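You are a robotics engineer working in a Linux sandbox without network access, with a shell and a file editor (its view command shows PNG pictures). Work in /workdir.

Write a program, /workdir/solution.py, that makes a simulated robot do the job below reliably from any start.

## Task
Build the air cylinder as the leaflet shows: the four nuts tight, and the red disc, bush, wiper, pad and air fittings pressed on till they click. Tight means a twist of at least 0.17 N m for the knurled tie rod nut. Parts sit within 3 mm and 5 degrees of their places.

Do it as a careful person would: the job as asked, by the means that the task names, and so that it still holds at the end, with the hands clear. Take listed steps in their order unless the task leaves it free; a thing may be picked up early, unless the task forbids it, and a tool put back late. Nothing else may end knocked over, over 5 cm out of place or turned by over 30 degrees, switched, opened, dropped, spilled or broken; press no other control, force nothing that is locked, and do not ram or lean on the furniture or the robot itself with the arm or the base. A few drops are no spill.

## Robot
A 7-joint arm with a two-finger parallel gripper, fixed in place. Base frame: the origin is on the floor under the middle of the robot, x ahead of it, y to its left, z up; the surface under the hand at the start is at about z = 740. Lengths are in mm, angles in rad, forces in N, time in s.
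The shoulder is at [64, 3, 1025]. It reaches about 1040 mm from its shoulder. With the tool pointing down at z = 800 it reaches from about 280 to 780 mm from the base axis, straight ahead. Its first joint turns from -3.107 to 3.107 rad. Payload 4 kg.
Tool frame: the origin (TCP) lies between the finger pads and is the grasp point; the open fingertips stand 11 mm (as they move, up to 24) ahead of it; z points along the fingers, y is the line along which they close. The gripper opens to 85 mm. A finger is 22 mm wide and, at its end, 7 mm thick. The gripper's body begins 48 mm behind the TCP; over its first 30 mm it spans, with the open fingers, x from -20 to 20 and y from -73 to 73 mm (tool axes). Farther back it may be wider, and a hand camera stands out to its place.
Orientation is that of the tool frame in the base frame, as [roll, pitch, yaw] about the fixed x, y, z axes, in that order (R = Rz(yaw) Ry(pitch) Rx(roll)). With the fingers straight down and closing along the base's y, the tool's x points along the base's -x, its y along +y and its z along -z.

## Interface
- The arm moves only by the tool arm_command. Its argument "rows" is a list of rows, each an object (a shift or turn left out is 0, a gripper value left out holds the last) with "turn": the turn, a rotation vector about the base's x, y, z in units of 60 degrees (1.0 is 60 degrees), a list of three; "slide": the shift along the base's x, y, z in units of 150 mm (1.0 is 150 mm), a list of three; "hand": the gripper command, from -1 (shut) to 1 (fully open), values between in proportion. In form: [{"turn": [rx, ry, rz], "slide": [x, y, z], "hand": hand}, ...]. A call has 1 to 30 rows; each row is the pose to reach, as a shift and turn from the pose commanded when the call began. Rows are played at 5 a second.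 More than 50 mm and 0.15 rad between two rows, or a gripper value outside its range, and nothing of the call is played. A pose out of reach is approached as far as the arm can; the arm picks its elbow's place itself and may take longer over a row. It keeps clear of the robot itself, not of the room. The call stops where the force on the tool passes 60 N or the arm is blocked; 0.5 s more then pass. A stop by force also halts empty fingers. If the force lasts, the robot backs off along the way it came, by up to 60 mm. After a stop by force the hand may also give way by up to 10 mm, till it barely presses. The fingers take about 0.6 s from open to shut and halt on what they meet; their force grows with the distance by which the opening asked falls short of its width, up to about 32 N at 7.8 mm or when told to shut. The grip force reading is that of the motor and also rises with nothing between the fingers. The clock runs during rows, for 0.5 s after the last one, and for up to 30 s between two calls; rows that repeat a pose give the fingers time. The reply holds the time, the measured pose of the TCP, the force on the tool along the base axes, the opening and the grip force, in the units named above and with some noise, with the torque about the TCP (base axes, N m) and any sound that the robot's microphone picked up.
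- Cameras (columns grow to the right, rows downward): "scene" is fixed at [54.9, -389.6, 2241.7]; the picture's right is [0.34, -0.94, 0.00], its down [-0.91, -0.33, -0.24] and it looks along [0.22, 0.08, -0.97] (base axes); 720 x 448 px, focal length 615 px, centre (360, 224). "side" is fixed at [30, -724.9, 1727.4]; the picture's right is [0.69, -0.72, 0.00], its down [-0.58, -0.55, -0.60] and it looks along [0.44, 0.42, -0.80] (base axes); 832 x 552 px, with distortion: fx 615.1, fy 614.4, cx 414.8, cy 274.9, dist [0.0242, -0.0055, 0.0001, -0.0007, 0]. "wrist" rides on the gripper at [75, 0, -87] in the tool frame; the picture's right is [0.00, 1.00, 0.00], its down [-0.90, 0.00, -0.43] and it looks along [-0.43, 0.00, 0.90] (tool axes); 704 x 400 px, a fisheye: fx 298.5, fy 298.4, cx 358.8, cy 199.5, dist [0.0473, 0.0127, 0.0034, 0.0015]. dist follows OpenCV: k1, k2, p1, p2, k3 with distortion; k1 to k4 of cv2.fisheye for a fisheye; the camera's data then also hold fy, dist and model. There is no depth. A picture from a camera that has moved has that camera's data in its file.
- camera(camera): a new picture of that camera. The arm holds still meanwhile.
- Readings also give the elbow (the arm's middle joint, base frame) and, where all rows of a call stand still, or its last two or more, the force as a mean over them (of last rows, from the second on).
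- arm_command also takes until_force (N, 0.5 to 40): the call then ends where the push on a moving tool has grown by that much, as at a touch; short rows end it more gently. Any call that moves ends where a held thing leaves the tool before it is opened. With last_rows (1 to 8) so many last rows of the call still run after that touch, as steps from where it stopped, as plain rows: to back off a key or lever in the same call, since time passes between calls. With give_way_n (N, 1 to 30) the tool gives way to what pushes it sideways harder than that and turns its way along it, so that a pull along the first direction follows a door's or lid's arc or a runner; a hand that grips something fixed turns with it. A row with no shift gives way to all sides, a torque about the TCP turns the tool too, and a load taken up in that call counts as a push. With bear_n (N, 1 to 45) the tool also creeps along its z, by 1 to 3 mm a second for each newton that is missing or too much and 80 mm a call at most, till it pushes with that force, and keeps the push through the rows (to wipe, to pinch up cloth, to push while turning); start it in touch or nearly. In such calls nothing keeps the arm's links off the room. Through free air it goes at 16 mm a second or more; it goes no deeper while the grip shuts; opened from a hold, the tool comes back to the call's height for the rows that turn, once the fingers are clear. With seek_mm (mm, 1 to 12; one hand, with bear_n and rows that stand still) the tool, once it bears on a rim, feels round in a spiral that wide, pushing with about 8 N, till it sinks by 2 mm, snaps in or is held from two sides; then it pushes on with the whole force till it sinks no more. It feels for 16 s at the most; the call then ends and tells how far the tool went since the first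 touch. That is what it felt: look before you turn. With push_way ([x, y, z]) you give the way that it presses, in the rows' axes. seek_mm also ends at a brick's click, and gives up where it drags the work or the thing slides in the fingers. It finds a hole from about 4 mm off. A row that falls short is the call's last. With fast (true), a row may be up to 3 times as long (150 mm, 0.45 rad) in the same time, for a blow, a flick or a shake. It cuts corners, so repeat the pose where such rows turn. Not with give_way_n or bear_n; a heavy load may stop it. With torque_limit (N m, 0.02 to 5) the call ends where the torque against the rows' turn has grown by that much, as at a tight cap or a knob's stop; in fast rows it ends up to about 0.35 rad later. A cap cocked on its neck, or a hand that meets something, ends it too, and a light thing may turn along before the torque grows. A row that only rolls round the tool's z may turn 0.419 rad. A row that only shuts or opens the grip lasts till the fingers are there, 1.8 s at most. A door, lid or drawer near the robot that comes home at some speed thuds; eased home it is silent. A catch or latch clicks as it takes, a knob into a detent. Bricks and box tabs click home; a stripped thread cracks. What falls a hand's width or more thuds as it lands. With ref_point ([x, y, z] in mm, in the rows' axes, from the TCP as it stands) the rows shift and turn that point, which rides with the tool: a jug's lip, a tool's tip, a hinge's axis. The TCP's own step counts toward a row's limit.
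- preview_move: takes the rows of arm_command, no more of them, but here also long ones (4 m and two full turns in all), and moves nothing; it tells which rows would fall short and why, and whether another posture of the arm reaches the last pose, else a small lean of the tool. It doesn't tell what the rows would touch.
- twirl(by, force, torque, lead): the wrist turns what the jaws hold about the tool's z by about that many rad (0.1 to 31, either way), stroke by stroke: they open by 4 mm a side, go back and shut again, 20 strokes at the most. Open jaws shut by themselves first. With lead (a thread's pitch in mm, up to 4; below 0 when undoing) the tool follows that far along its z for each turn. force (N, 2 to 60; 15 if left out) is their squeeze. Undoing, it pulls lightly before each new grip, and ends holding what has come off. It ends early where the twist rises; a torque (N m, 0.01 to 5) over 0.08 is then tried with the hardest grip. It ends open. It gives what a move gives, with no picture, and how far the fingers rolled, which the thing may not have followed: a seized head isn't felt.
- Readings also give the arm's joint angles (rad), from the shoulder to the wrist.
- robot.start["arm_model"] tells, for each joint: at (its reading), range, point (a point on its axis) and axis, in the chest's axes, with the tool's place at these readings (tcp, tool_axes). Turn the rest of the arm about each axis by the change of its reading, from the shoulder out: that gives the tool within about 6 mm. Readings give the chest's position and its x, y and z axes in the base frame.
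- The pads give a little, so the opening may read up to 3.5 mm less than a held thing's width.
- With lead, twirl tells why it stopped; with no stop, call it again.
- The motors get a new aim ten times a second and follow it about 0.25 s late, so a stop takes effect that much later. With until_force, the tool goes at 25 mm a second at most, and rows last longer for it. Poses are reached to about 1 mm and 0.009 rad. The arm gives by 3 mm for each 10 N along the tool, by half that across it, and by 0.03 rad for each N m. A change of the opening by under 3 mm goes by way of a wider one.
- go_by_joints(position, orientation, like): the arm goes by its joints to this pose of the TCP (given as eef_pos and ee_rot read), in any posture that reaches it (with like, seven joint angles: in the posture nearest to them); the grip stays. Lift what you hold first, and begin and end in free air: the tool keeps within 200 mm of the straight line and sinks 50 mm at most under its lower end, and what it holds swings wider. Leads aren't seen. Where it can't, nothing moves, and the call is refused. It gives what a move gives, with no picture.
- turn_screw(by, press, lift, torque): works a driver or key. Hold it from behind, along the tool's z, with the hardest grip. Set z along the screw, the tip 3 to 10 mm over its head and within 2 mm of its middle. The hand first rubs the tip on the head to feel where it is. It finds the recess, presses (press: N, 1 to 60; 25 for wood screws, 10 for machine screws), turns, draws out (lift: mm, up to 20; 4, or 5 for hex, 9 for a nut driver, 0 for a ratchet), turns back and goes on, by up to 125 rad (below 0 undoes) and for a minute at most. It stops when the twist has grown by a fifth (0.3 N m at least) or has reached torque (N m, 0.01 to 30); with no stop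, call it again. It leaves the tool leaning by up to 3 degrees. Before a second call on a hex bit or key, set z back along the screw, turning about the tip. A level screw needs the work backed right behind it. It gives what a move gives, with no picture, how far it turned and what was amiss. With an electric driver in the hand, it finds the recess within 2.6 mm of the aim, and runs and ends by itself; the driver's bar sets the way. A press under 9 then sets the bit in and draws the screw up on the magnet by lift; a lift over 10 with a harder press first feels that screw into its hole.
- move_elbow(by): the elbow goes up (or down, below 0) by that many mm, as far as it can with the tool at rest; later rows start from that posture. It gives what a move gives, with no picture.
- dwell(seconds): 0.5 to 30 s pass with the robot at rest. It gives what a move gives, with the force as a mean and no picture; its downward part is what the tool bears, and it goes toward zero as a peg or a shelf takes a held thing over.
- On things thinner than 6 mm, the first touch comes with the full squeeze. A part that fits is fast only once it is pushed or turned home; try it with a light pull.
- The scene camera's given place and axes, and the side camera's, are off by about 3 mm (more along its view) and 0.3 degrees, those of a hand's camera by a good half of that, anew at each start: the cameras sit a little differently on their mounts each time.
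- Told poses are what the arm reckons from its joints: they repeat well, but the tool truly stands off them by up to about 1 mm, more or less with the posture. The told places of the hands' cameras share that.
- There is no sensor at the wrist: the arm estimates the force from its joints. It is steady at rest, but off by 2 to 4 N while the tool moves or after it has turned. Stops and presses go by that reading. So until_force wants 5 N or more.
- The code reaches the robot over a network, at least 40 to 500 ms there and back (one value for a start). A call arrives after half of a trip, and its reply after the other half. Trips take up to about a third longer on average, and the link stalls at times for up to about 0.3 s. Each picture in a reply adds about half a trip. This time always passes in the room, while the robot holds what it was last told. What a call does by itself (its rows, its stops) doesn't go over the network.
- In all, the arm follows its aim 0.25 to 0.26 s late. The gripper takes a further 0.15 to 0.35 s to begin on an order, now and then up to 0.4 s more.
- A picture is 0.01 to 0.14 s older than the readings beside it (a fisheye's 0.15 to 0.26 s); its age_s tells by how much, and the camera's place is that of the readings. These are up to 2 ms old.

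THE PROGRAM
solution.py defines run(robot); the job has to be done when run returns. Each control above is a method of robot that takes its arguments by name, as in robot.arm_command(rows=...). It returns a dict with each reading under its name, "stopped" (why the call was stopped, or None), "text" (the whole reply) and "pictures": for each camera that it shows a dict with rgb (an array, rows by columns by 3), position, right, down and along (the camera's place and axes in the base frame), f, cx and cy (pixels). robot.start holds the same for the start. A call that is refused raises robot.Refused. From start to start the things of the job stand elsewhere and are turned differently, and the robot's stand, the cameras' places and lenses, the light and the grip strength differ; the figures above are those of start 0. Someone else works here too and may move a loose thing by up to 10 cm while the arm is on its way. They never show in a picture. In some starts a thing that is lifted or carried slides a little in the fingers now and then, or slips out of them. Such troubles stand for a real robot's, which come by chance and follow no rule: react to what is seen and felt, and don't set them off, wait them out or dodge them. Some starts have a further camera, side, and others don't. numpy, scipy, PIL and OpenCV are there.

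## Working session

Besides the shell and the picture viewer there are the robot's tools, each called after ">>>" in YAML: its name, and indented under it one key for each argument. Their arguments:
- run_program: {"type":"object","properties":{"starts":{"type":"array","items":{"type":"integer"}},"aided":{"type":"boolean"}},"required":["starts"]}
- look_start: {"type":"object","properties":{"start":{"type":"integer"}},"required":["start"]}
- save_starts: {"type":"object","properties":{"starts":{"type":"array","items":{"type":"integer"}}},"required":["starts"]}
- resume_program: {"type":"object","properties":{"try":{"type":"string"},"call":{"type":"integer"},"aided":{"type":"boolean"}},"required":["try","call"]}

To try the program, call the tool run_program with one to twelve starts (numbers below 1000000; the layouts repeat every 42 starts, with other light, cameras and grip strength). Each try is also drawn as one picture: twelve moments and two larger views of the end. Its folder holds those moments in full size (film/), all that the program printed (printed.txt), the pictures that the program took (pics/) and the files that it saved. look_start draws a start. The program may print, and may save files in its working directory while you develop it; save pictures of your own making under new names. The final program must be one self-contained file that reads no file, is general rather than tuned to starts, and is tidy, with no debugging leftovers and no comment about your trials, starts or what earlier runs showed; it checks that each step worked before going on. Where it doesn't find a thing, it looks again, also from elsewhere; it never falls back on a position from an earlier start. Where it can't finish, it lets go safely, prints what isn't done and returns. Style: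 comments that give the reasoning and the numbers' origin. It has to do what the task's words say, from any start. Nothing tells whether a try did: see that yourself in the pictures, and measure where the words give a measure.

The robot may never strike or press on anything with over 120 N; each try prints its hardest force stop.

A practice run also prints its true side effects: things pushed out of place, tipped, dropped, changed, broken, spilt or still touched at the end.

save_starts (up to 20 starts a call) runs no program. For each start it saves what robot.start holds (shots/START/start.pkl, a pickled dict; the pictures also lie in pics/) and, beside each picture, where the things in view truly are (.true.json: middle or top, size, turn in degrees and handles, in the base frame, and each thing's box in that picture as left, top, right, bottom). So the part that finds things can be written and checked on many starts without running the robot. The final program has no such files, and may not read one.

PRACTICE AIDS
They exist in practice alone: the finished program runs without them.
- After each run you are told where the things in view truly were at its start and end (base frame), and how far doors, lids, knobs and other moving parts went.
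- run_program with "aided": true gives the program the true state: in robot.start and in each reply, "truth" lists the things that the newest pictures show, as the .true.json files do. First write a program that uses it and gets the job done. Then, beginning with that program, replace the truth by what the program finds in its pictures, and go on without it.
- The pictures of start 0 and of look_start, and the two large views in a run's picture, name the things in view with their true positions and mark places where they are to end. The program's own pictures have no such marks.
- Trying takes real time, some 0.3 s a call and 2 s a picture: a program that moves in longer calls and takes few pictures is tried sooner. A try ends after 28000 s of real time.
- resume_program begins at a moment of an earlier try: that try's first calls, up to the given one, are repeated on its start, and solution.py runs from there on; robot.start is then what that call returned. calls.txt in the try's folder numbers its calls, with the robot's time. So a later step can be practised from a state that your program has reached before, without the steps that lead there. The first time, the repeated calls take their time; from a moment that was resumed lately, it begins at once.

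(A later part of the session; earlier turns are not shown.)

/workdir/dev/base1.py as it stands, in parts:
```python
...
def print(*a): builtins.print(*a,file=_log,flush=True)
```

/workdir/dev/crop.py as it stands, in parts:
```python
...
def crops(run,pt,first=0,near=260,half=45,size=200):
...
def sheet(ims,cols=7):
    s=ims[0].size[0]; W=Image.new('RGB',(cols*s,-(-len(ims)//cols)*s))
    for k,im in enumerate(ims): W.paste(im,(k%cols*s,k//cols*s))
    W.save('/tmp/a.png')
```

```bash
cd /workdir/dev; python -c "
from crop import *
ims=crops('057_start94',(552,16,747),0,520,half=60)
print(len(ims)); sheet(ims[:21])"; cat src/50_chart.py src/60_bench.py
```

```text
19
# ---------------------------------------------------------------------------------------------
# Charts of the bench, and finding things in them
# ---------------------------------------------------------------------------------------------

class Chart:
    """The views laid together into plans of the bench, one per colour and height."""

    RES = 2.0  # mm per cell; the finest thing to be found, the barrel's rim, is 3 mm wide

    def __init__(self, views, frame, half):
        self.views, self.frame = views, frame
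        spans = [np.arange(-h, h + 1, self.RES) for h in half]
        self.points = frame.out(np.stack(np.meshgrid(*spans, [0.0], indexing="ij"), -1)[:, :, 0])
        self._plans = {}

    def plan(self, colour, z):
        """Each cell takes its colour from the views that show it most steeply."""
        if z not in self._plans:
            sums = np.zeros((len(COLOURS) + 1,) + self.points.shape[:2], np.float32)
            points = self.points + UP * z
            for view in self.views:
                steep = unit(view.pos - points)[..., 2]
                cells = np.nonzero(steep > 0.5)
                uv = view.project(points[cells])
                clear = sample(cv2.erode(view.clear, np.ones((13, 13))), uv) > 0
                (rows, columns), uv = np.array(cells)[:, clear], uv[clear]
                shares = np.array([view.shows(name, uv) for name in COLOURS] + [view.sees(uv)])
                sums[:, rows, columns] += shares * (2 * steep[rows, columns]) ** 14
            self._plans[z] = dict(zip(COLOURS, sums[:-1] / (sums[-1] + 0.01)))
        return self._plans[z][colour]

    def match(self, pattern, size, z, yaw):
        """Per cell, how well (up to 1) a pattern fits there. pattern maps points within size of
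        its origin to a list of (colour, where it is, where it is not)."""
        span = np.arange(-int(size / self.RES), int(size / self.RES) + 1) * self.RES
        points = np.stack(np.meshgrid(span, span, [0.0], indexing="ij"), -1).reshape(-1, 3)
        layers = pattern(points @ rot(UP * yaw))
        return sum(cv2.filter2D(self.plan(colour, z), -1,
                                (on / on.sum() - off / off.sum()).reshape(len(span), -1),
                                borderType=cv2.BORDER_CONSTANT)
                   for colour, on, off in layers) / len(layers)

    def best(self, pattern, size, z, yaws, where=True):
        """The score and the pose of the best fit of a pattern."""
        found = []
        for yaw in yaws:
            score = self.match(pattern, size, z, yaw) * where
            cell = np.unravel_index(score.argmax(), score.shape)
            found.append((score[cell], self.pose(cell, yaw)))
        return max(found, key=lambda fit: fit[0])

    def pose(self, cell, yaw):
        return Pose(self.points[cell].copy(), self.frame.axes @ rot(UP * yaw))


def within(points, half_x, half_y, centre=(0, 0)):
    return (abs(points[..., 0] - centre[0]) < half_x) & (abs(points[..., 1] - centre[1]) < half_y)


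def fixture_pattern(p):
    """The cylinder's bright base, with its lug, on the fixture's black plate."""
    base = within(p, 40, 40) | within(p, 13, 15, (0, 55))
    plate = within(p, 64, 84)
    return [("black", plate & ~base, within(p, 80, 100) & ~plate), ("light", base, plate & ~base)]


def rail_pattern(p):
    """A bright, open frame on which rings may lie."""
    frame = within(p, 12, 123) & ~within(p, 7, 111)
    return [("light", frame, within(p, 19, 135) & ~frame)]


def block_pattern(p):
    return [("light", within(p, 30, 112), within(p, 38, 124) & ~within(p, 30, 112))]


def leaflet_pattern(p):
    """Its lower edge, along y, with the bench's mat before it and past its ends."""
    sheet = within(p, 6, 212, (6, 0))
    return [("mat", within(p, 12, 240) & ~sheet, sheet)]


def part_pattern(shape, pose):
    """How a part at this pose looks from far above."""
    def pattern(p):
        seen = shape.cast(pose.into(UP * 1e4), pose.into(p))[1]
        seen = seen.reshape(int(len(p) ** 0.5), -1)
        if abs(pose.axis[2]) < 0.5:
            seen = shape.when_lying(seen)
        return [(colour, seen == colour, (seen != colour) & (seen != "")
                 & ndimage.binary_dilation(seen == colour, iterations=3))
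                for colour in COLOURS if np.sum(seen == colour) > 8]
    return pattern


def sightings(chart, shape, axis, where):
    """Rough poses at which the chart shows something like the part resting with this axis."""
    pose = shape.resting(np.zeros(3), axis)
    low, top, radius, _, _ = max(shape.bands[::-1], key=lambda band: band[2] * bool(band[3]))
    lying = abs(axis[2]) < 0.5
    z = 24 if shape is HEAD else (pose.out(UP * shape.height / 2)[2] if lying else
                                  max(pose.out(UP * low)[2], pose.out(UP * top)[2]))
    z = min((8, 16, 24, 64), key=lambda h: abs(h - z - 0.1))  # few heights, so plans are shared
    count = 1 if shape.round and not lying else 48 if shape in (HEAD, ROD) else 16
    yaws = np.arange(count) * 2 * np.pi / count
    size = 80 if shape is HEAD else np.hypot(shape.radius, lying * shape.height / 2) + 8
    score, best_yaw = np.zeros((2,) + where.shape)
    for yaw in yaws:
        match = chart.match(part_pattern(shape, pose), size, z, yaw) * where
        score, best_yaw = np.maximum(match, score), np.where(match > score, yaw, best_yaw)
    peaks = np.argwhere((score == ndimage.maximum_filter(score, 9)) & (score > 0.2))
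    peaks = sorted(map(tuple, peaks), key=lambda cell: -score[cell])
    return [(score[cell], chart.pose(cell, best_yaw[cell]) * pose) for cell in peaks]


# ---------------------------------------------------------------------------------------------
# What is where on the bench
# ---------------------------------------------------------------------------------------------

# Large parts first: what lies inside one of them (a dark bore, say) is not a nut.
PARTS = [HEAD, BARREL, PAD, ROD, RED, BLUE, BROWN, BUSH, YELLOW, WIPER, SEAL, NUT, FITTING]


class Item:
    """A loose part: its pose, how well that fits, and the views that showed it."""

    def __init__(self, shape, pose, views):
        self.shape, self.pose, self.views = shape, pose, views
        self.score = likeness(shape, pose, views)[0]
        self.middle = pose.out(UP * shape.height / 2)
        self.solids = shape.solids(pose)
        self.lying = abs(pose.axis[2]) < 0.5

    def overturned(self):
        return self.pose.turned(vec(np.pi, 0, 0), self.middle)

    def grips(self, lean):
        """Tool poses that hold the part across its axis, leant so far about the closing line."""
        shape, axis, (low, top) = self.shape, self.pose.axis, self.shape.grip
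        across = unit(np.cross(UP, axis)) if abs(axis[2]) < 0.999 else self.pose.axes[:, 0]
        # Each hold: a height on the axis, how far the tips sink past it, and the closing line.
        if self.lying:
            down = np.cross(across, axis)
            holds = [(height, min(shape.width / 2 - 1.2, 14), across * side) for side in (1, -1)
                     for height in {(shape.tips + top) / 2,
                                    *np.clip(shape.balance + vec(0, 8, 16), low + 3, top - 3)}]
        else:
            down = -axis * np.sign(axis[2])
            hold = (top, top - shape.tips) if axis[2] > 0 else (low, top - low - 1)
            holds = [(*hold, rot(axis * k * np.pi / 12) @ across) for k in range(24)]
        # A leaning fingertip has one corner deepest. It goes so far past the part's middle that
        # the pad is centred on the part at 0.3 of the way up from there.
        corner, turn = vec(-11 * np.sign(lean), 0, tip_ahead(shape.width)), rot([0, lean, 0])
        for height, sink, closing in holds:
            past = lean and np.clip(0.3 * sink / np.tan(2 * lean), -10, 10)
            axes = np.column_stack([np.cross(closing, down), closing, down])
            yield (Pose(self.pose.out(UP * height), axes)
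                   * Pose(vec(-past, 0, sink) - turn @ corner, turn))


def best_views(views, shape, pose, count=3):
    """The nearest views that show most of a part."""
    points = pose.out(shape.cloud)
    showing = [view for view in views if view.sees(view.project(points)).mean() > 0.9]
    return sorted(showing, key=lambda view: norm(view.pos - pose.pos))[:count]


class Bench:
    """The fixed things, as solids, and the loose parts."""

    def __init__(self, fixture, views):
        self.fixture, self.z = fixture, fixture.pos[2]
        self.items, self.built, self.refuted = [], {}, []
        self.first_items, self.first_views = [], []
        chart = self.chart(views)
        cells = fixture.into(chart.points)
        # Rails and block are screwed on square to the fixture; the leaflet's stand is not.
        rail = chart.best(rail_pattern, 140, 8, [0])[1]
        other = chart.best(rail_pattern, 140, 8, [0], abs(rail.into(chart.points)[..., 0]) > 40)[1]
        block = chart.best(block_pattern, 135, 24, [0], within(cells, 150, 500))[1]
        self.leaflet = chart.best(leaflet_pattern, 245, 4, np.arange(-0.45, 0.46, 0.025),
                                  within(cells, 130, 300, (220, 0)))[1]
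        # The rails and the block; then the fixture's plate, its clamps, the base and its lug.
        self.low = [Solid(rail, (12, 124), 0, 8), Solid(other, (12, 124), 0, 8),
                    Solid(block, (30, 113), 0, 22), Solid(fixture, (64, 84), 0, 10),
                    Solid(fixture, (60, 13), 0, 22), Solid(fixture, (40, 40), 0, 32),
                    Solid(fixture * Pose([0, 55, 0]), (13, 15), 0, 32)]
        # The sheet leans back by half a radian and stands 260 mm high.
        self.tall = [Solid(self.leaflet * Pose([0, 0, 0], rot([0, 0.46, 0])) * Pose([27, 0, 0]),
                           (30, 222), 0, 310)]
        self.tall += [Solid(fixture * Pose([x, y, 0]), [4], 0, 131) for x, y in TIE_RODS]
        self.mat = self._mat_outline(chart)

    def _mat_outline(self, chart):
        labels, _ = ndimage.label(ndimage.binary_opening(chart.plan("mat", 4) > 0.7, iterations=4))
        mat = labels == np.bincount(labels[labels > 0]).argmax()
        corners = self.fixture.into(chart.points[mat])
        return np.percentile(corners, 0.05, 0), np.percentile(corners, 99.95, 0)

    def chart(self, views, centre=None, half=(360, 720)):
        centre = self.fixture.out([60, 0, 0]) if centre is None else centre
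        return Chart(views, Pose(centre, rot(UP * heading(self.fixture.axes[:, 0]))), half)

    def open_mat(self, points, margin=0.0):
        """Whether points are over the mat and not behind the leaflet, whose drawings mislead."""
        p, q = self.fixture.into(points)[..., :2], self.leaflet.into(points)
        return (np.all((p > self.mat[0][:2] + margin) & (p < self.mat[1][:2] - margin), -1)
                & ~((q[..., 0] > -margin) & (abs(q[..., 1]) < 215 + margin)))

    def supports(self):
        return self.low + [solid for item in self.built.values() for solid in item.solids]

    def floor(self, point):
        """The spot under a point, or just over it, at which a thing would rest."""
        tops = [solid.pose.pos[2] + solid.half[-1] for solid in self.supports()
                if solid.gap(at_height(point, solid.pose.pos[2])) < 0]
        return at_height(point, max([self.z] + [top for top in tops if top < point[2] + 20]))

    def solids(self):
        parts = self.items + list(self.built.values())
        return self.low + self.tall + [solid for item in parts for solid in item.solids]

    def obstacles(self, but=None, under=200):
        """What the hand keeps off. Loose parts tip over, and tie rods would pass between the
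        points of its cloud, so both get a margin. So much room under the cylinder's overhangs
        counts as solid, so that the way straight up is always free."""
        loose = [solid for item in self.items if item is not but for solid in item.solids]
        return (self.low + [solid.grown(3, 0) for solid in loose + self.tall]
                + [solid.grown(0, under) for item in self.built.values() for solid in item.solids])

    def sight(self, item, eye):
        """By how much, from 0 to 12 mm, the line from an eye to a part clears the cylinder."""
        solids = [solid for built in self.built.values() for solid in built.solids]
        line = np.linspace(item.middle + 30 * unit(eye - item.middle), eye, 40)
        return max(0, gap_to(solids, line, 12).min())

    def screen(self, views, z, loose=()):
        """Rules out the pixels where the cylinder or these parts hide things at this height."""
        for item in [*self.built.values(), *loose]:
            points = item.pose.out(item.shape.cloud)
            for view in views if points[:, 2].max() > z + 5 else []:
                view.hide(points[points[:, 2] > z])

    def fit(self, shape, pose, views):
        """The item at about this pose."""
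        middle = pose.out(UP * shape.height / 2)
        floor = self.floor(pose.out(UP * shape.balance))[2]
        guesses = [pose, Pose(at_height(pose.pos, floor - shape.lowest(pose.axis)), pose.axes)]
        if shape is HEAD or abs(pose.axis[2]) < 0.5:
            guesses += [guesses[1].turned(UP * (a + b), middle)
                        for a in np.arange(-2, 3) * (0.03 if shape in (HEAD, ROD) else 0.1)
                        for b in np.arange(4 if shape is HEAD else 1) * np.pi / 2]
            if shape is ROD:  # its shaft may rest on something
                guesses += [guess.turned(swing(guess.axis, UP) * share, guess.out(UP * 18))
                            for guess in guesses[2:] for share in (0.05, 0.1, 0.15, 0.2)]
        elif shape is SEAL:  # it may hang over a rail in any direction
            guesses += [shape.resting(at_height(middle, self.z), rot(level(a) * 0.16) @ UP)
                        for a in np.arange(12) * np.pi / 6]
        shifts = vec(*[(x, y, 0) for x in range(-4, 5) for y in range(-4, 5)]) * 1.2
        pose = refine(shape, best_guess(shape, guesses, shifts, views), views, (5, 5, 2), 0.1)
        if not shape.flat or abs(pose.axis[2]) < 0.3:
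            return Item(shape, self.at_rest(shape, pose, views), views)
        # A ring's tilt shows badly in pictures, so the ways in which it can rest are favoured.
        fits = [(0.15, Item(shape, pose, views))]
        for kind in range(3):
            rest = self.ring_rests(shape, pose)[kind][0]
            rest = refine(shape, best_guess(shape, [rest], shifts, views), views, (5, 5, .05), 5e-4)
            rest, error = self.ring_rests(shape, rest)[kind]
            if error < 4:
                fits.append((0.04 * max(0, error + 1), Item(shape, rest, views)))
        return max(fits, key=lambda fit: fit[1].score - fit[0])[1]

    def ring_rests(self, shape, pose):
        """A ring at this spot lying on the mat, lying on the nearest support, and leaning on its
        edge; each with the mm by which the spot is wrong for that."""
        middle = pose.out(UP * shape.height / 2)
        spot = at_height(middle, self.z)
        solid = min(self.low, key=lambda solid: solid.gap(spot + UP * 4))
        p = solid.pose.into(spot)[:2]
        beyond = abs(p) - solid.half[:2]
        gap = norm(np.maximum(beyond, 0)) + min(0, beyond.max())
        away = solid.pose.axes[:, :2] @ unit(np.sign(p) * np.maximum(beyond - min(0, gap - 1), 0))
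        tilts = np.linspace(0.05, 1.2, 116)
        run = shape.radius * np.cos(tilts) + gap - shape.height / 2 * np.sin(tilts)
        tilt = tilts[np.argmin(abs(run * np.tan(tilts) - 2 * solid.half[2]))]
        top = self.floor(middle - away * max(0, gap + 2))[2]
        return [(shape.resting(spot), shape.radius - 1 - gap),
                (shape.resting(at_height(spot, top)), gap),
                (shape.resting(spot, UP * np.cos(tilt) + away * np.sin(tilt)),
                 max(-gap, gap + 2 - shape.radius))]

    def fit_tumbled(self, shape, pose, views):
        """As fit, for a part that has fallen and may lean on something at any slant."""
        spot = self.floor(pose.out(UP * shape.height / 2))
        shifts = vec(*[(x, y, z) for x in range(-10, 11, 2) for y in range(-10, 11, 2)
                       for z in (-8, -4, 0, 4, 8)])
        rough = [best_guess(shape, [shape.resting(spot, rot(level(a) * tilt) @ UP)
                                    for a in np.arange(12) * np.pi / 6], shifts, views)
                 for tilt in (np.arange(0.3, 1.6, 0.3) if shape.flat else np.arange(0.4, 3, 0.4))]
        items = [Item(shape, pose, views)]
        for guess in rough:
            item = Item(shape, refine(shape, guess, views, (5, 5, 5), 0.2), views)
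            points = item.pose.out(shape.cloud)
            gaps, heights = gap_to(self.solids(), points), points[:, 2]
            propped = gaps[heights > item.middle[2] - 4].min() < 4
            if propped and np.minimum(gaps, heights - self.z)[heights < item.middle[2]].min() < 4:
                items.append(item)
        return max(items, key=lambda item: item.score)

    def nearest_rest(self, shape, pose):
        """The pose into which a part settles from this one on a level floor."""
        axis = max((rot(UP * heading(pose.axis)) @ axis for axis in shape.attitudes()),
                   key=lambda axis: axis @ pose.axis)
        middle, floor = pose.out(UP * shape.height / 2), self.floor(pose.out(UP * shape.balance))
        rest = shape.resting(at_height(middle, floor[2]), axis)
        rest.axes = (rot(swing(pose.axis, axis)) @ pose.axes if abs(axis[2]) > 0.5 else
                     rot(UP * heading(axis)) @ rot([0, np.arccos(axis[2]), 0]))
        return rest

    def at_rest(self, shape, pose, views):
        """A part that rests about as it would on a level floor does so exactly, unless there is
        something to lean on. That sharpens the fit."""
        rest, middle = self.nearest_rest(shape, pose), UP * shape.height / 2
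        may_lean = gap_to(self.low, rest.out(shape.cloud) * [1, 1, 0] + UP * self.z).min() < 3
        if may_lean and (angle_between(rest.axis, pose.axis) > 0.2
                         or abs(rest.out(middle) - pose.out(middle))[2] > 4):
            return pose
        swivel = 0.1 if abs(rest.axis[2]) < 0.5 else 5e-4  # only a lying part's axis can vary
        return refine(shape, rest, views, (5, 5, 0.05), (swivel, 5e-4))

    def known(self, shape):
        return [item for item in self.items if item.shape is shape]

    def missing(self, shape):
        return shape.count - sum(i.shape is shape for i in self.items + list(self.built.values()))

    def take_stock(self, views):
        self.items, chart = [], self.chart(views)
        for shape in PARTS:
            if self.missing(shape):
                self.find(chart, shape)
        if not self.first_views:
            self.first_items, self.first_views = list(self.items), views

    def recheck(self, item, views, afresh):
        """Fits an item anew to close views. If the newest doesn't bear it out, the part is sought
        afresh in that view alone, since it may have been moved; None if it isn't there either."""
        fresh = self.fit(item.shape, item.pose, views)
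        if item.shape.stubby and not fresh.lying:
            other = self.fit(item.shape, fresh.overturned(), views)
            fresh = other if other.score > fresh.score + 0.17 else fresh  # less may be shadow
        newest = likeness(item.shape, fresh.pose, views[-1:], cluttered=len(views) > 1)[0]
        doubt = newest < (0.3 if fresh.lying else 0.5)
        log('  recheck', item.shape.name, len(views), fresh.middle, 'moved', fresh.middle - item.middle, 'tilt %.1f' % np.degrees(angle_between(fresh.pose.axis, UP)), 's %.2f' % fresh.score, doubt)  # DEV
        self.items.remove(item)
        if doubt or afresh:
            found = self.find(self.chart(views[-1:], self.floor(item.middle), (110, 110)),
                              item.shape, 1)
            if found:
                return found[0]
        self.items.append(item if doubt else fresh)
        return None if doubt else fresh

    def find(self, chart, shape, count=None, least=0.55):
        """Adds the missing parts of this shape from the chart. Upright ones are by far the most
        usual, so other attitudes are only tried where those don't convince, and count less."""
        count, found = count or self.missing(shape), []
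        where = self.open_mat(chart.points)
        taken = [solid for solid in self.solids() if solid not in self.low]
        # Merit is the fit's score and half the chart's, 1.5 at best. A small part that has fallen
        # may pass for upright on its head, so more is asked of it.
        enough = 1.25 if self.first_views and shape.stubby else 1.05
        passes = [(axis, self.fit, handicap)
                  for axis, handicap in zip(shape.attitudes(), (0, 0.3 * shape.flat, 0.15))]
        passes += [(UP, self.fit_tumbled, 0.1)] * (shape.flat or shape.stubby)
        for axis, fit, handicap in passes:
            tried = 0
            for score, pose in sightings(chart, shape, axis, where):
                if tried > count + 2 or sum(merit > enough for merit, _ in found) >= count:
                    break
                spot = self.floor(pose.out(UP * shape.balance))
                pose = pose.shifted(UP * (spot - chart.frame.pos))
                views = best_views(chart.views, shape, pose)
                if views and is_free(shape, pose, taken):
                    tried += 1
                    if fit == self.fit or gap_to(self.supports(), spot) < shape.radius + 10:
                        item = fit(shape, pose, views)
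                        found.append((item.score + 0.5 * score - handicap - self.doubt(item), item))
            if sum(merit > enough for merit, _ in found) >= count:
                break
        added = []
        log('   find', shape.name, ' '.join('%.2f/%.2f@%d,%d,%d,%d' % (m, i.score, *i.middle - UP * self.z, np.degrees(np.arccos(min(1,i.pose.axis[2])))) for m, i in sorted(found, key=lambda f: -f[0])[:count + 2]))  # DEV
        for merit, item in sorted(found, key=lambda fit: -fit[0]):
            if merit > least and len(added) < count and is_free(shape, item.pose, self.solids()):
                added.append(item)
                self.items.append(item)
        return added

    def doubt(self, item):
        """What speaks against a sighting: it has proved wrong before, it is a black part where
        the block and the base have their dark holes, it lies sunk in a support, or the place
        looked so without the part."""
        def count_near(items, reach):
            return sum(norm(other.middle - item.middle) < reach
                       for other in items if other.shape is item.shape)
        on_top = 15 < self.floor(item.middle)[2] - self.z < 40
        doubt = 0.2 * count_near(self.refuted, 15) + 0.5 * (on_top and item.shape is NUT)
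        if item.pose.axis[2] < 0.9 and not item.shape.flat and gap_to(self.low, item.middle) < 3:
            doubt += 0.3
        elsewhere = count_near(self.first_items, np.inf) - count_near(self.first_items, 40)
        if elsewhere == item.shape.count:
            views = best_views(self.first_views, item.shape, item.pose)
            doubt += likeness(item.shape, item.pose, views)[0]
        return doubt


def is_free(shape, pose, solids):
    """Whether a part at this pose keeps out of the solids, but for the error of a rough fit."""
    core = np.outer(np.arange(7, max(8, shape.height), 4), UP)
    return gap_to(solids, pose.out(core)).min() > 0 and np.mean(
        gap_to(solids, pose.out(shape.cloud)) < -1) < 0.3
```

View /tmp/a.png

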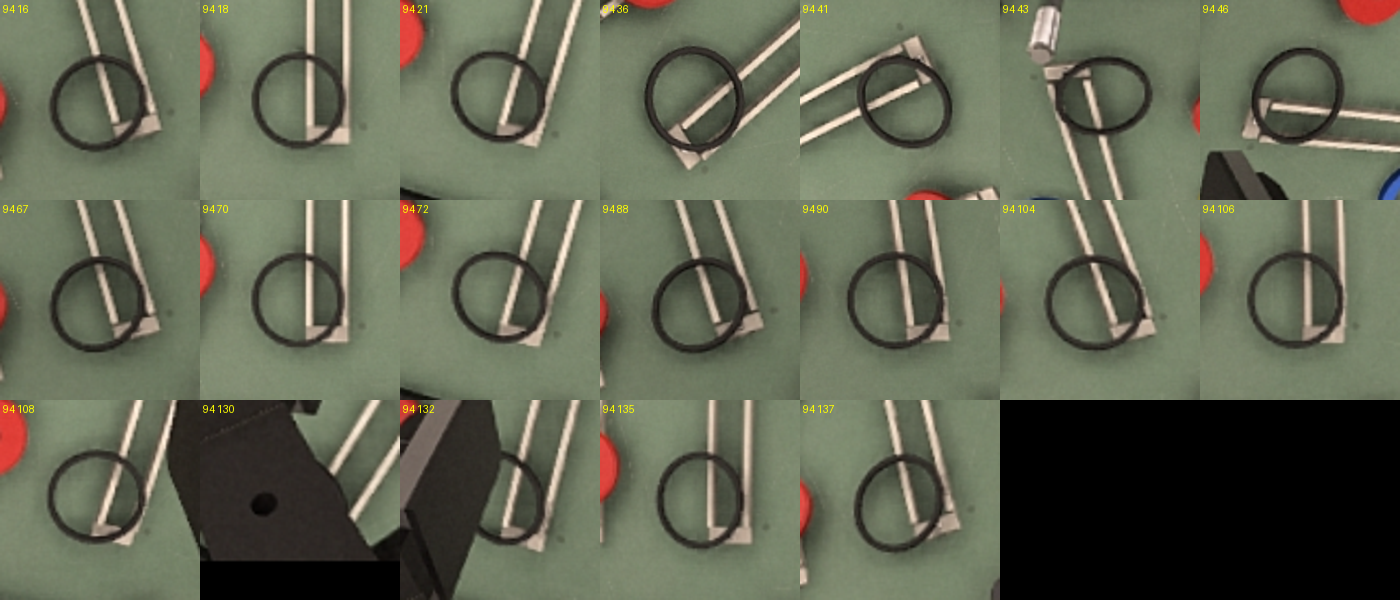

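```bash
cd /workdir/dev; cat devlog.py; cat src/80_builder.py
```

```text
# dev-only logging
import builtins, pickle, time as _time
np.set_printoptions(precision=2,suppress=True,linewidth=200)
_log=open('log.txt','w')
def log(*a): builtins.print(*a,file=_log,flush=True)
_STD=('time_s','eef_pos','ee_rot','contact_force','torque','opening','grip_force','joint angles','elbow','chest','joints allow','mean force','hardest press','stops so far')
_call=Arm.call; NCALL=[0]; CUR=[None]
def _logged(self,control,**k):
    r=_call(self,control,**k); NCALL[0]+=1
    if control!='camera':
        y,l=yaw_and_lean(self.tool.axes)
        log('  #%d'%NCALL[0],control if control!='arm_command' else len(k['rows']),' '.join('%s=%s'%(a[:5],b) for a,b in k.items() if a not in('rows','like','position','orientation','push_way')),r['eef_pos'],'y%.2f l%.2f %.2f'%(y,l[0],l[1]),'F',r['contact_force'],'o',r['opening'],r['grip_force'],'el %d'%((self.elbow-self.shoulder)@level(self.bearing(self.wrist(self.tool))+np.pi/2)),'q5-7 %.1f %.1f %.1f'%tuple(self.joints[4:]),'t',r['time_s'],r['stopped'] or '',[l for l in r['text'].split('\n') if not l.startswith(_STD) and l!=r['stopped']] or '')
    else:
        from PIL import Image
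        log('  #%d pic'%NCALL[0])
        p=dict(r['pictures'][k['camera']]); p['pose']=(self.tool.pos,self.tool.axes,self.opening); p['truth']=r.get('truth'); p['mount']=self.mount.copy()
        p['held']=self.shape and (self.shape.name,self.held.pos,self.held.axes); p['fixture']=self.bench and (self.bench.fixture.pos,self.bench.fixture.axes); p['step']=CUR[0] and (INSIDE+NUTS+OUTSIDE).index(CUR[0])
        Image.fromarray(p.pop('rgb')).save('p%04d.png'%NCALL[0],compress_level=1); pickle.dump(p,open('p%04d.pkl'%NCALL[0],'wb'))
        ts=[t for t in r.get('truth') or [] if CUR[0] and CUR[0].shape.name in t['name']]
        if ts:
            t=min(ts,key=lambda t:norm((t['centre']-self.tool.pos)[:2]))
            log('    TRUTH',t['centre'],'fix',self.bench.fixture.into(np.array(t['centre']))[:2].round(1),'foot',t['foot_top_z'][0]-740,'tilt',t['tilt'],'yaw',t['yaw'])
    return r
Arm.call=_logged
STEPS=INSIDE+NUTS+OUTSIDE
def _state(b):
    P=lambda p:p and (p.pos,p.axes)
    S=lambda s:(P(s.pose),s.half)
    return dict(mount=b.mount,fixture=P(b.bench.fixture),leaflet=P(b.bench.leaflet),mat=b.bench.mat,low=[S(s) for s in b.bench.low],tall=[S(s) for s in b.bench.tall],items=[(i.shape.name,P(i.pose)) for i in b.bench.items],opening=b.opening_asked,to_do=[0]*len(b.jobs))
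def _restore(b,d):
    if isinstance(d,str): d=pickle.load(open(d,'rb'))
    P=lambda p:p and Pose(*p)
    S=lambda s:Solid(P(s[0]),s[1][:-1],-s[1][-1],s[1][-1]); N={s.name:s for s in PARTS}
    b.mount,b.opening_asked=d['mount'],d['opening']; e=b.bench=Bench.__new__(Bench)
    e.fixture,e.leaflet,e.mat=P(d['fixture']),P(d['leaflet']),d['mat']; e.z=e.fixture.pos[2]; e.low=[S(s) for s in d['low']]; e.tall=[S(s) for s in d['tall'][:6]]
    e.items=[Item(N[k],P(p),[]) for k,p in d['items']]; e.built={}; e.refuted=[]; e.first_items=[]; e.first_views=[]
    while len(b.jobs)>len(d['to_do'])+4*('left' in d and len(d['to_do'])>5): b.note_built(b.jobs.pop(0)[1])
    b.snaps=b.loose()
_T0=_time.time()
def _ins(self,action,step,upset):
    CUR[0]=step; n=25-len(self.jobs)
    if not upset: pickle.dump(_state(self),open('state%02d.pkl'%n,'wb')); log('JOB',n,action.__name__,step.shape.name,'after call',NCALL[0],'real %.0f'%(_time.time()-_T0))
Builder.begin=_ins
# ---------------------------------------------------------------------------------------------
# Building the cylinder
# ---------------------------------------------------------------------------------------------

class Step:
    """One part's way into the cylinder. Heights are those of its foot over the bench: hover is
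    clear of all that it must pass, at entry the fit gets close, at release it is let go, and at
    seat it is home. Parts that go deep down the rod are let go where the palm nearly meets the
    rod's end, and slide the rest. Within pitches, the hand has room to lean while fitting it."""

    def __init__(self, shape, hover, entry, release, seat, spot=(0, 0), pitches=(-0.1, 0.1),
                 swerve=0):
        self.shape, self.spot, self.pitches, self.swerve = shape, spot, pitches, swerve
        self.hover, self.entry, self.release, self.seat = hover, entry, release, seat

    def misfit(self, held, margin=0.0):
        """0 if the part can be fitted as it is held, else the more, the worse the grip."""
        pitch = pitch_of(held)
        if self.shape is HEAD and held.axes[0, 1] < -0.5:
            return 0.1  # the camera would end toward the robot, where the last joint stops
        if self.shape is ROD and held.into(UP * 17)[2] < ROD.tips - 3:
            return 1.0  # held so low, the hand would meet the tie rods
        return max(0, self.pitches[0] + margin - pitch, pitch + margin - self.pitches[1])


# The leaflet's order. The rod's end is at 164, its shoulder at 149, the tie rods' ends at 131.
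INSIDE = [Step(SEAL, 140, 42, 38, 32), Step(ROD, 128, 42, 27, 27, pitches=(-1.2, 1.2)),
          Step(BLUE, 174, 100, 96, 48), Step(BROWN, 174, 100, 96, 56),
          Step(RED, 174, 149, 96, 62), Step(YELLOW, 174, 149, 95, 70),
          Step(BARREL, 174, 70, 45, 36), Step(HEAD, 174, 123, 94, 94)]
NUTS = [Step(NUT, 140, 131, 125, 118, spot) for spot in TIE_RODS]
# These are let go 4 mm short and then pressed home: the jolt of a click in a stiff grip can spring
# the part below. The base's port is beside the head, so that fitting comes in aslant from outside.
OUTSIDE = [Step(BUSH, 174, 149, 118, 114), Step(WIPER, 174, 149, 142, 138),
           Step(PAD, 174, 164, 155, 151),
           Step(FITTING, 130, 118, 112, 109, (0, -PORT), pitches=(-0.65, 0.65)),
           Step(FITTING, 70, 32, 26, 23, (0, PORT), pitches=(0.28, 0.7), swerve=25)]
CLICKING = (RED, BUSH, WIPER, PAD, FITTING)
SLIDING = (BLUE, BROWN, RED, YELLOW, BARREL)
SET_DOWN = (SEAL, ROD, HEAD, NUT)  # these are lowered until they are felt to rest


class Builder(Handler):
    """`way_out` is the place to which the hand goes back from its work on the cylinder. `holds`
    keeps for each fitted part how it was gripped: the tool's pose, and its own in the tool."""

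    def __init__(self, robot):
        super().__init__(robot)
        self.way_out, self.holds, self.pulled_off = None, {}, set()
        self.jobs = [(action, step) for action, steps in (
            (self.fit, INSIDE + NUTS), (self.tighten, NUTS), (self.retighten, NUTS),
            (self.fit, OUTSIDE)) for step in steps]

    def build(self):
        """Tries each job until it works, putting right what each setback leaves."""
        failures, upset = Counter(), False
        while self.jobs:
            job = action, step = self.jobs[0]
            self.begin(action, step, upset)  # DEV
            try:
                if upset:
                    self.recover(step)
                action(step)
                self.jobs.remove(job)
                upset = False
            except Setback as setback:
                log('SETBACK', setback)  # DEV
                failures[job] += 1
                upset = True
                if failures[job] == 10:
                    raise
                print(f"Trying again to {action.__name__} the {step.shape.name}: {setback}.")

    def recover(self, step):
        """Finds out whether the part is still held. If it fell over its place, it may be on."""
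        self.set_opening(self.opening_asked)
        if self.shape and self.opening < self.shape.width - 6:
            here = self.tool.out(self.held.pos)
            back = self.picked_at - here  # a slip is told up to a second late
            self.lost_at = here + unit(back) * min(norm(back) / 2, 140) * (self.way_out is None)
            self.withdraw()
            over = norm(self.place(step, 0).into(here)[:2]) < 30
            if over and (self.turn_rod(0) if step.shape is ROD else self.inspect(step, 0.45)):
                self.lost_at = None
                self.note_built(step)
        self.back_out()
        self.tidy_posture()

    def note_built(self, step):
        self.bench.built[step] = Item(step.shape, self.place(step, step.seat), [])

    def fit(self, step):
        """Puts a part in and sees to it that it is home. The click tells that, or the height at
        which it was felt to stop; what has slid or been screwed down is looked at."""
        shape = step.shape
        if step not in self.bench.built:
            self.fetch(step)
            self.insert(step)
            self.note_built(step)
            if shape is NUT:
                self.run_down(step, step.release)
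            self.withdraw()
            if shape in (ROD, HEAD):
                return
            if self.loose() and not self.pops:
                self.press_home(step, 0)
        for attempt in range(8):
            self.withdraw()
            if self.pops:
                self.undo()
            if shape in CLICKING and not self.loose():
                return
            # What is threaded on the rod can't have got away, so a poor likeness will do for it.
            off = self.inspect(step, 0.25 if shape.bore else 0.45)
            if off is None and not shape.bore:
                self.lost_at = self.bench.built.pop(step).middle
                raise Setback(f"the {shape.name} has fallen off")
            if shape not in CLICKING and off is None:
                raise Setback(f"the {shape.name} can't be seen on the cylinder")
            if shape not in CLICKING and is_home(off):
                return
            if shape in (BLUE, BROWN):
                self.coax_ring(step, off, attempt % 2 == 1)
            elif shape is NUT:
                self.reach_nut(step, step.seat + off.pos[2])
                self.run_down(step, step.seat + off.pos[2])
            else:
                self.press_home(step, attempt + 1)
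        raise Setback(f"the {shape.name} does not go home")

    def fetch(self, step):
        """Gets the part into the fingers as the step needs it. One that is far off or lies on its
        side is first moved to a handier place."""
        for _ in range(5):
            if not self.shape:
                self.tidy_posture()
                self.pick(self.locate(step.shape), step.misfit)
            if not step.misfit(self.held):
                return
            self.put_down()
        raise Setback(f"no fitting grip was found on the {step.shape.name}")

    def place(self, step, height):
        """The part's pose on its way in. The head's lug points away from the base's."""
        return self.bench.fixture * Pose([*step.spot, height], rot(-UP * np.pi / 2))

    def choose_yaw(self, step):
        """The hand's yaw for putting a part in: square to the fixture, between the tie rods."""
        if not step.shape.round:
            return 0

        def cost(yaw):
            tool = self.carrying(step, step.release, yaw)
            reach = self.posture(self.carrying(step, step.hover, yaw)) is not None
            return (self.hand_cost(tool, [step.shape.width + PLAY], self.bench.solids(), 30)
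                    + 0.1 * self.turning(tool) if reach else np.inf)
        yaws = heading(self.bench.fixture.axes[:, 0]) + np.pi / 2 * np.arange(-1, 3)
        yaw = min(yaws, key=cost)
        if cost(yaw) == np.inf:
            self.put_down()
            raise Setback(f"the {step.shape.name} can't be put in as it is held")
        return yaw

    def carrying(self, step, height, yaw):
        """The tool's pose that has the held part upright at this height over its place."""
        place = self.place(step, height)
        tool = place * self.held.inverse()
        return tool.turned(UP * (yaw - yaw_and_lean(tool.axes)[0]) * step.shape.round, place.pos)

    def foot(self):
        return self.tool.out(self.held.pos)[2] - self.bench.z

    def deep_enough(self, step):
        """A part that has slid up in the fingers can't get down to its height of release, as the
        palm, 48 mm behind the TCP, meets the rod's end first."""
        palm_gap = self.tool.pos[2] + 48 - self.bench.z - 164
        return self.foot() < step.release + 2.5 or (step.shape in SLIDING and palm_gap < 2.5)

    def insert(self, step):
        """Lowers the held part into its place. Where it meets a rim, the hand feels round."""
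        yaw, snaps = self.choose_yaw(step), self.snaps
        aside = self.bench.fixture.axes[:, 1] * step.swerve
        self.way_out = None
        self.travel(self.carrying(step, step.hover, yaw).shifted(aside))
        self.check_hold()
        if step.misfit(self.held):
            raise Setback(f"the {step.shape.name} has turned in the fingers")
        self.way_out = self.aim.pos
        self.move(self.carrying(step, step.hover - 3, yaw).shifted(aside))
        above = self.carrying(step, step.entry + 3, yaw)
        if not self.touch(above):
            self.settle(above)
        goal = self.carrying(step, step.release - 5 * (step.shape in SET_DOWN), yaw)
        self.touch(goal, step=3)
        for force in (6, 6, 6, 9, 12, 12):
            log('  foot %.1f' % self.foot(), self.place(step, 0).into(self.tool.out(self.held.pos))[:2])  # DEV
            if self.opening < step.shape.width - 6:
                raise Setback(f"the {step.shape.name} slipped out of the fingers")
            if self.snaps > snaps or self.deep_enough(step):
                self.holds[step] = self.tool.shifted(UP * (step.seat - self.foot())), self.held
                return
            if not self.feel_for_hole(goal.axes):
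                break
            self.touch(Pose(at_height(self.tool.pos, goal.pos[2]), goal.axes), force, 3)
        self.move(self.carrying(step, max(self.foot(), step.entry) + 5, yaw), 10)
        self.back_out()
        self.put_down()  # a new grip may be truer
        raise Setback(f"the {step.shape.name} does not go in")

    def back_out(self):
        if self.way_out is not None:
            self.move(Pose(self.way_out, self.aim.axes), 25)
            self.way_out = None

    def withdraw(self):
        if self.shape:
            self.let_go()
        self.back_out()

    def reach_nut(self, step, foot):
        self.tidy_posture()
        pos = self.place(step, foot + NUT.tips + tip_ahead(NUT.width)).pos
        pose = Pose(pos, hand_axes(self.bearing(pos) + 2.6))
        self.travel(pose.backed(25), NUT.width + 8)
        self.way_out = self.aim.pos
        if self.touch(pose):
            self.withdraw()
            raise Setback("the fingers did not get round a nut")

    def run_down(self, step, foot):
        """Spins a nut down until it just meets the head. Tightened alone, it would tilt the head.
        The strokes use nearly all of the last joint's range; the thread's pitch is 1.25 mm."""
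        pos, yaw = self.aim.pos, self.coordinates(self.aim)[3]
        first, last = self.bearing(pos) + vec(2.85, -2.85)
        sink = 1.25 / (2 * np.pi)
        left = (min(foot, step.release) - step.seat) / sink
        self.shape = self.held = None
        while left > 0.3:
            self.set_opening(NUT.width - 10)
            if self.opening < NUT.width - 4:
                self.set_opening(NUT.width + 7)
                break
            turn = np.clip(yaw - last, 0, left)
            self.spin([Pose(pos - UP * sink * a, hand_axes(yaw - a))
                       for a in np.linspace(0, turn, int(turn / 0.42) + 2)[1:]])
            pos, yaw, left = pos - UP * sink * turn, yaw - turn, left - turn
            self.set_opening(NUT.width + 7)
            if left > 0.3:
                back = min(first - yaw, left)
                self.spin([Pose(pos, hand_axes(yaw + a))
                           for a in np.linspace(0, back, int(back / 0.42) + 2)[1:]])
                yaw += back

    def spin(self, poses):
        if not self.play(poses + poses[-1:], fast=True):
            self.set_opening(NUT.width + 7)
            raise Setback("the wrist did not get round")

    def tighten(self, step):
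        """Turns a nut until the wrist feels 0.19 N m. A weak grip slips at little more, and may
        do so before that is felt; three goes are more than the thread has left."""
        for _ in range(3):
            self.reach_nut(step, step.seat)
            self.twirl(by=7, force=60, torque=0.19, lead=1.25)
            tight = "rose to the torque" in self.stopped
            self.withdraw()
            if tight:
                return
        print("A nut is down and was turned with the hardest grip, but its twist was not felt.")

    def retighten(self, step):
        """Each nut takes some load off those before it, so all are gone over again, with the
        hardest grip, until the fingers slip on the knurl."""
        self.reach_nut(step, step.seat)
        self.set_opening(0)
        gripped = abs(self.opening - NUT.width) < 3.5
        self.play(self.line(self.aim.turned(-1.2 * UP, self.aim.pos)))
        self.set_opening(NUT.width + 8)
        self.withdraw()
        if not gripped:
            raise Setback("the fingers did not get hold of a nut")

    def fingertips(self, step):
        """The poses, and the opening, with which the fingertips rest on a part that is home. They
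        stand astride the rod. Deep down they lean out over a tie rod, so that the palm passes
        the rod's end; at the base's port they lean away from the head."""
        shape, poses = step.shape, []
        opening = max(21, 2 * shape.bore + 1) if shape.bore else 0
        ways, lean, out = np.arange(4) * np.pi / 2, 0, 0
        if shape in (RED, YELLOW):
            ways, lean, out, opening = ways + np.pi / 4, 0.5, 11, 22
        elif step.swerve:
            ways, lean, out = [np.pi / 2], 0.4, 3
        for way in ways:
            for side in (1, -1) if lean else (1,):
                axes = hand_axes(way + np.pi * (side < 0), [0, side * lean, 0])
                top = vec(*step.spot, step.seat + shape.height) + out * level(way)
                corner = axes @ [11 * side * bool(lean), 0, tip_ahead(opening)]
                poses.append(self.bench.fixture * Pose(top - corner, axes))
        poses = [p for p in poses if all(self.posture(p.backed(b)) is not None for b in (0, 90))]
        return sorted(poses, key=self.turning), opening

    def press_home(self, step, attempt):
        """Presses on a part from above, harder and harder if a click is to come."""
        if step.shape is WIPER and step in self.pulled_off:
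            # A loose bush may hang on the wiper, and it clicks only if it is pushed itself.
            self.pulled_off.remove(step)
            self.grip_again(OUTSIDE[0])
            self.touch(self.aim.shifted(-6 * UP), 8, 2)
            self.withdraw()
            if self.pops or not self.loose():
                return
        poses, opening = self.fingertips(step)
        if not poses:
            raise Defeat(f"the {step.shape.name} is out of reach for pressing")
        pose = poses[attempt % len(poses)]
        self.travel(pose.backed(45), opening)
        self.settle(pose.backed(45))
        self.way_out = self.aim.pos
        self.touch(pose.shifted(UP * 4))
        for force in (8, 14, 24) if step.shape in CLICKING else (8,):
            self.touch(pose.shifted(-UP * 0.7 * force), force, 2)  # the arm gives 0.6 mm per N
            log('  pressed', force, (self.tool.pos - pose.pos))  # DEV
            if self.pops or not self.loose():
                break
        self.play([pose.shifted(UP * 4)])

    def loose(self):
        """How many of the parts that must click are in their places but not fast."""
        fast = self.snaps - self.pops
        return max(0, sum(step.shape in CLICKING for step in self.bench.built) - fast)

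    def undo(self):
        """A part that has sprung loose looks as before, and clicks again only once it has been
        right off. So the parts are pulled off, the last first, until one comes without a pop."""
        for step in OUTSIDE[::-1]:
            if step in self.bench.built and self.loose():
                if self.shape:
                    self.put_down()
                self.pull_off(step)
        if self.loose():
            print("Not done: the red disc may have sprung loose, and is out of reach.")
        self.snaps, self.pops = self.snaps - self.pops + self.loose(), 0
        raise Setback("a part keeps springing loose")

    def grip_again(self, step):
        grip, held = self.holds[step]
        away = grip.shifted(self.bench.fixture.axes @ [0, step.swerve, step.hover - step.seat])
        self.travel(away, step.shape.width + PLAY)
        self.way_out = away.pos
        self.touch(grip.shifted(UP * 15))
        self.settle(grip.shifted(UP * 15))
        self.touch(grip.shifted(UP * 1.5))  # clear of the part below
        self.set_opening(step.shape.width - 14)
        self.shape, self.held, self.picked_at = step.shape, held.backed(1.5), grip.pos

    def pull_off(self, step):
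        self.grip_again(step)
        del self.bench.built[step]
        self.pulled_off.add(step)
        if (self.fit, step) not in self.jobs:
            self.jobs.insert(0, (self.fit, step))
        self.move(self.aim.shifted(UP * (step.entry + 3 - step.seat)), 4)
        self.back_out()

    def seen_on_cylinder(self, step, views, least):
        """The part's pose relative to its seat, or None if it isn't on the cylinder."""
        shape, seat = step.shape, self.place(step, step.seat)
        top = step.seat + shape.height
        posts = [(spot, 4.5, 131) for spot in TIE_RODS] + [((0, 0), 8.5, 164)] * (step.seat > 32)
        for view in views:
            for spot, radius, end in posts:
                if end > top:
                    view.hide(self.bench.fixture.out(np.r_[circle(radius, top, spot)[0],
                                                           circle(radius, end, spot)[0]]))
        heights = np.outer(np.arange(step.hover - step.seat), UP)
        guess = best_guess(shape, [seat], heights, views, True)
        if shape in (BLUE, BROWN):  # their bores are wider than the rod, so they can lie askew
            tilted = [seat.turned(level(a + np.pi / 2) * tilt, seat.pos).shifted(level(a) * out)
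                      for a in np.arange(12) * np.pi / 6
                      for tilt, out in ((0.3, 1.5), (0.35, 4), (0, 5))]
            guess = best_guess(shape, [guess] + tilted, np.outer(range(0, 13, 2), UP), views, True)
            pose = refine(shape, guess, views, (3, 3, 3), 0.1)
        else:
            pose = refine(shape, guess, views, (0.5, 0.5, 5), 0.02)
        score = likeness(shape, pose, views, cluttered=True)[0]
        log('  seen', shape.name, len(views), seat.into(pose.pos), 'tilt %.1f' % np.degrees(angle_between(pose.axis, UP)), 's %.2f' % score)  # DEV
        return pose.shifted(-seat.pos) if score > least else None

    def inspect(self, step, least):
        """Looks for the part on the cylinder; unless it is plainly home, from two sides."""
        views = [self.look()]
        off = self.seen_on_cylinder(step, views, least)
        if off is None or not is_home(off):
            yaw = self.coordinates(self.aim)[3]
            yaw -= np.pi / 2 * np.sign(yaw - self.bearing(self.aim.pos))
            self.travel(Pose(self.place(step, 215).pos, hand_axes(yaw)), 70)
            off = self.seen_on_cylinder(step, views + [self.look()], least)
        return off

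    def leaning_tips(self, side, radius, height, edge):
        """The pose for reaching down beside the rod from the fixture's +y or -y side: the shut
        fingers lean so that the palm passes the rod's end. It puts the tips' lowest edge (-1) or
        their innermost (1) at that radius and height."""
        axes = hand_axes(0, [-0.64 * side, 0, 0])
        point = axes @ [0, 7 * side * edge, tip_ahead(0)]
        return self.bench.fixture * Pose(vec(0, side * radius, height) - point, axes)

    def turn_rod(self, turn):
        """Turns the rod by its end, and tells whether it was there. Among the tie rods, touch is
        surer than sight for that."""
        grip = self.bench.fixture * Pose(UP * 158, hand_axes(-turn))
        self.travel(grip.backed(45), ROD.width + PLAY)
        there = not self.touch(grip)
        if there:
            self.set_opening(ROD.width - 8)
            there = self.opening > ROD.width - 5
            self.move(grip.turned(UP * turn, grip.pos))
            self.set_opening(ROD.width + PLAY)
        self.move(self.aim.backed(45))
        return there

    def coax_ring(self, step, off, press):
        """A ring that falls onto the piston's hub may hang there askew. The rod is turned so that
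        the side that juts out faces a gap between the tie rods, and that side is pushed in;
        or else the high side opposite is pressed down."""
        shape, fixture = step.shape, self.bench.fixture
        way = fixture.axes.T @ (off.out(UP * shape.height / 2) + 6 * off.axis)
        side = np.sign(way[1])
        turn = wrap(side * np.pi / 2 - heading(way))
        if abs(turn) > 0.25:
            self.turn_rod(turn)
        if press:
            end = self.leaning_tips(-side, 20, step.seat + shape.height - 2, -1)
            start = end.shifted(UP * 24)
        else:
            rim = off.out(UP * shape.height / 2)[2] - shape.radius * norm(off.axis[:2])
            end = self.leaning_tips(side, shape.radius - 1.5, step.seat + max(rim, 3), 1)
            start = end.shifted(fixture.axes[:, 1] * side * 12)
        self.travel(start.backed(50), 0)
        self.move(start.backed(10), 20)
        self.touch(start)
        self.touch(end)
        self.follow(self.line(start) + self.line(start.backed(50), start=start))
        self.travel(fixture * Pose(UP * 205, hand_axes(0)), 70)

    def stand_back(self):
        """Puts down whatever is still held, if need be on the spot, and takes the hand clear."""
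        try:
            if self.shape:
                self.back_out()
                self.put_down()
        except (Setback, Defeat):
            self.way_out = self.aim.pos
            self.touch(Pose(at_height(self.aim.pos, self.bench.z), self.aim.axes))
        self.withdraw()
        self.travel(self.aloft(400, 340, 0), 85)


def is_home(off):
    """Fits are good to 1 mm and 0.1 rad; a part that has caught on something is off by far more."""
    return norm(off.pos[:2]) < 2 and off.pos[2] < 3 and angle_between(off.axis, UP) < 0.18


def run(robot):
    builder = Builder(robot)
    try:
        builder.get_bearings()
        builder.build()
    except Exception as trouble:  # whatever it is, the hand must still let go safely
        print(f"Stopped: {trouble}.")
        left = Counter(f"{action.__name__} {step.shape.name}" for action, step in builder.jobs)
        print("Not done: " + ", ".join(f"{job} ({count})" for job, count in left.items()) + ".")
    try:
        if builder.bench:
            builder.stand_back()
    except (Setback, Defeat) as trouble:
        print(f"The hand could not be taken clear: {trouble}.")
```

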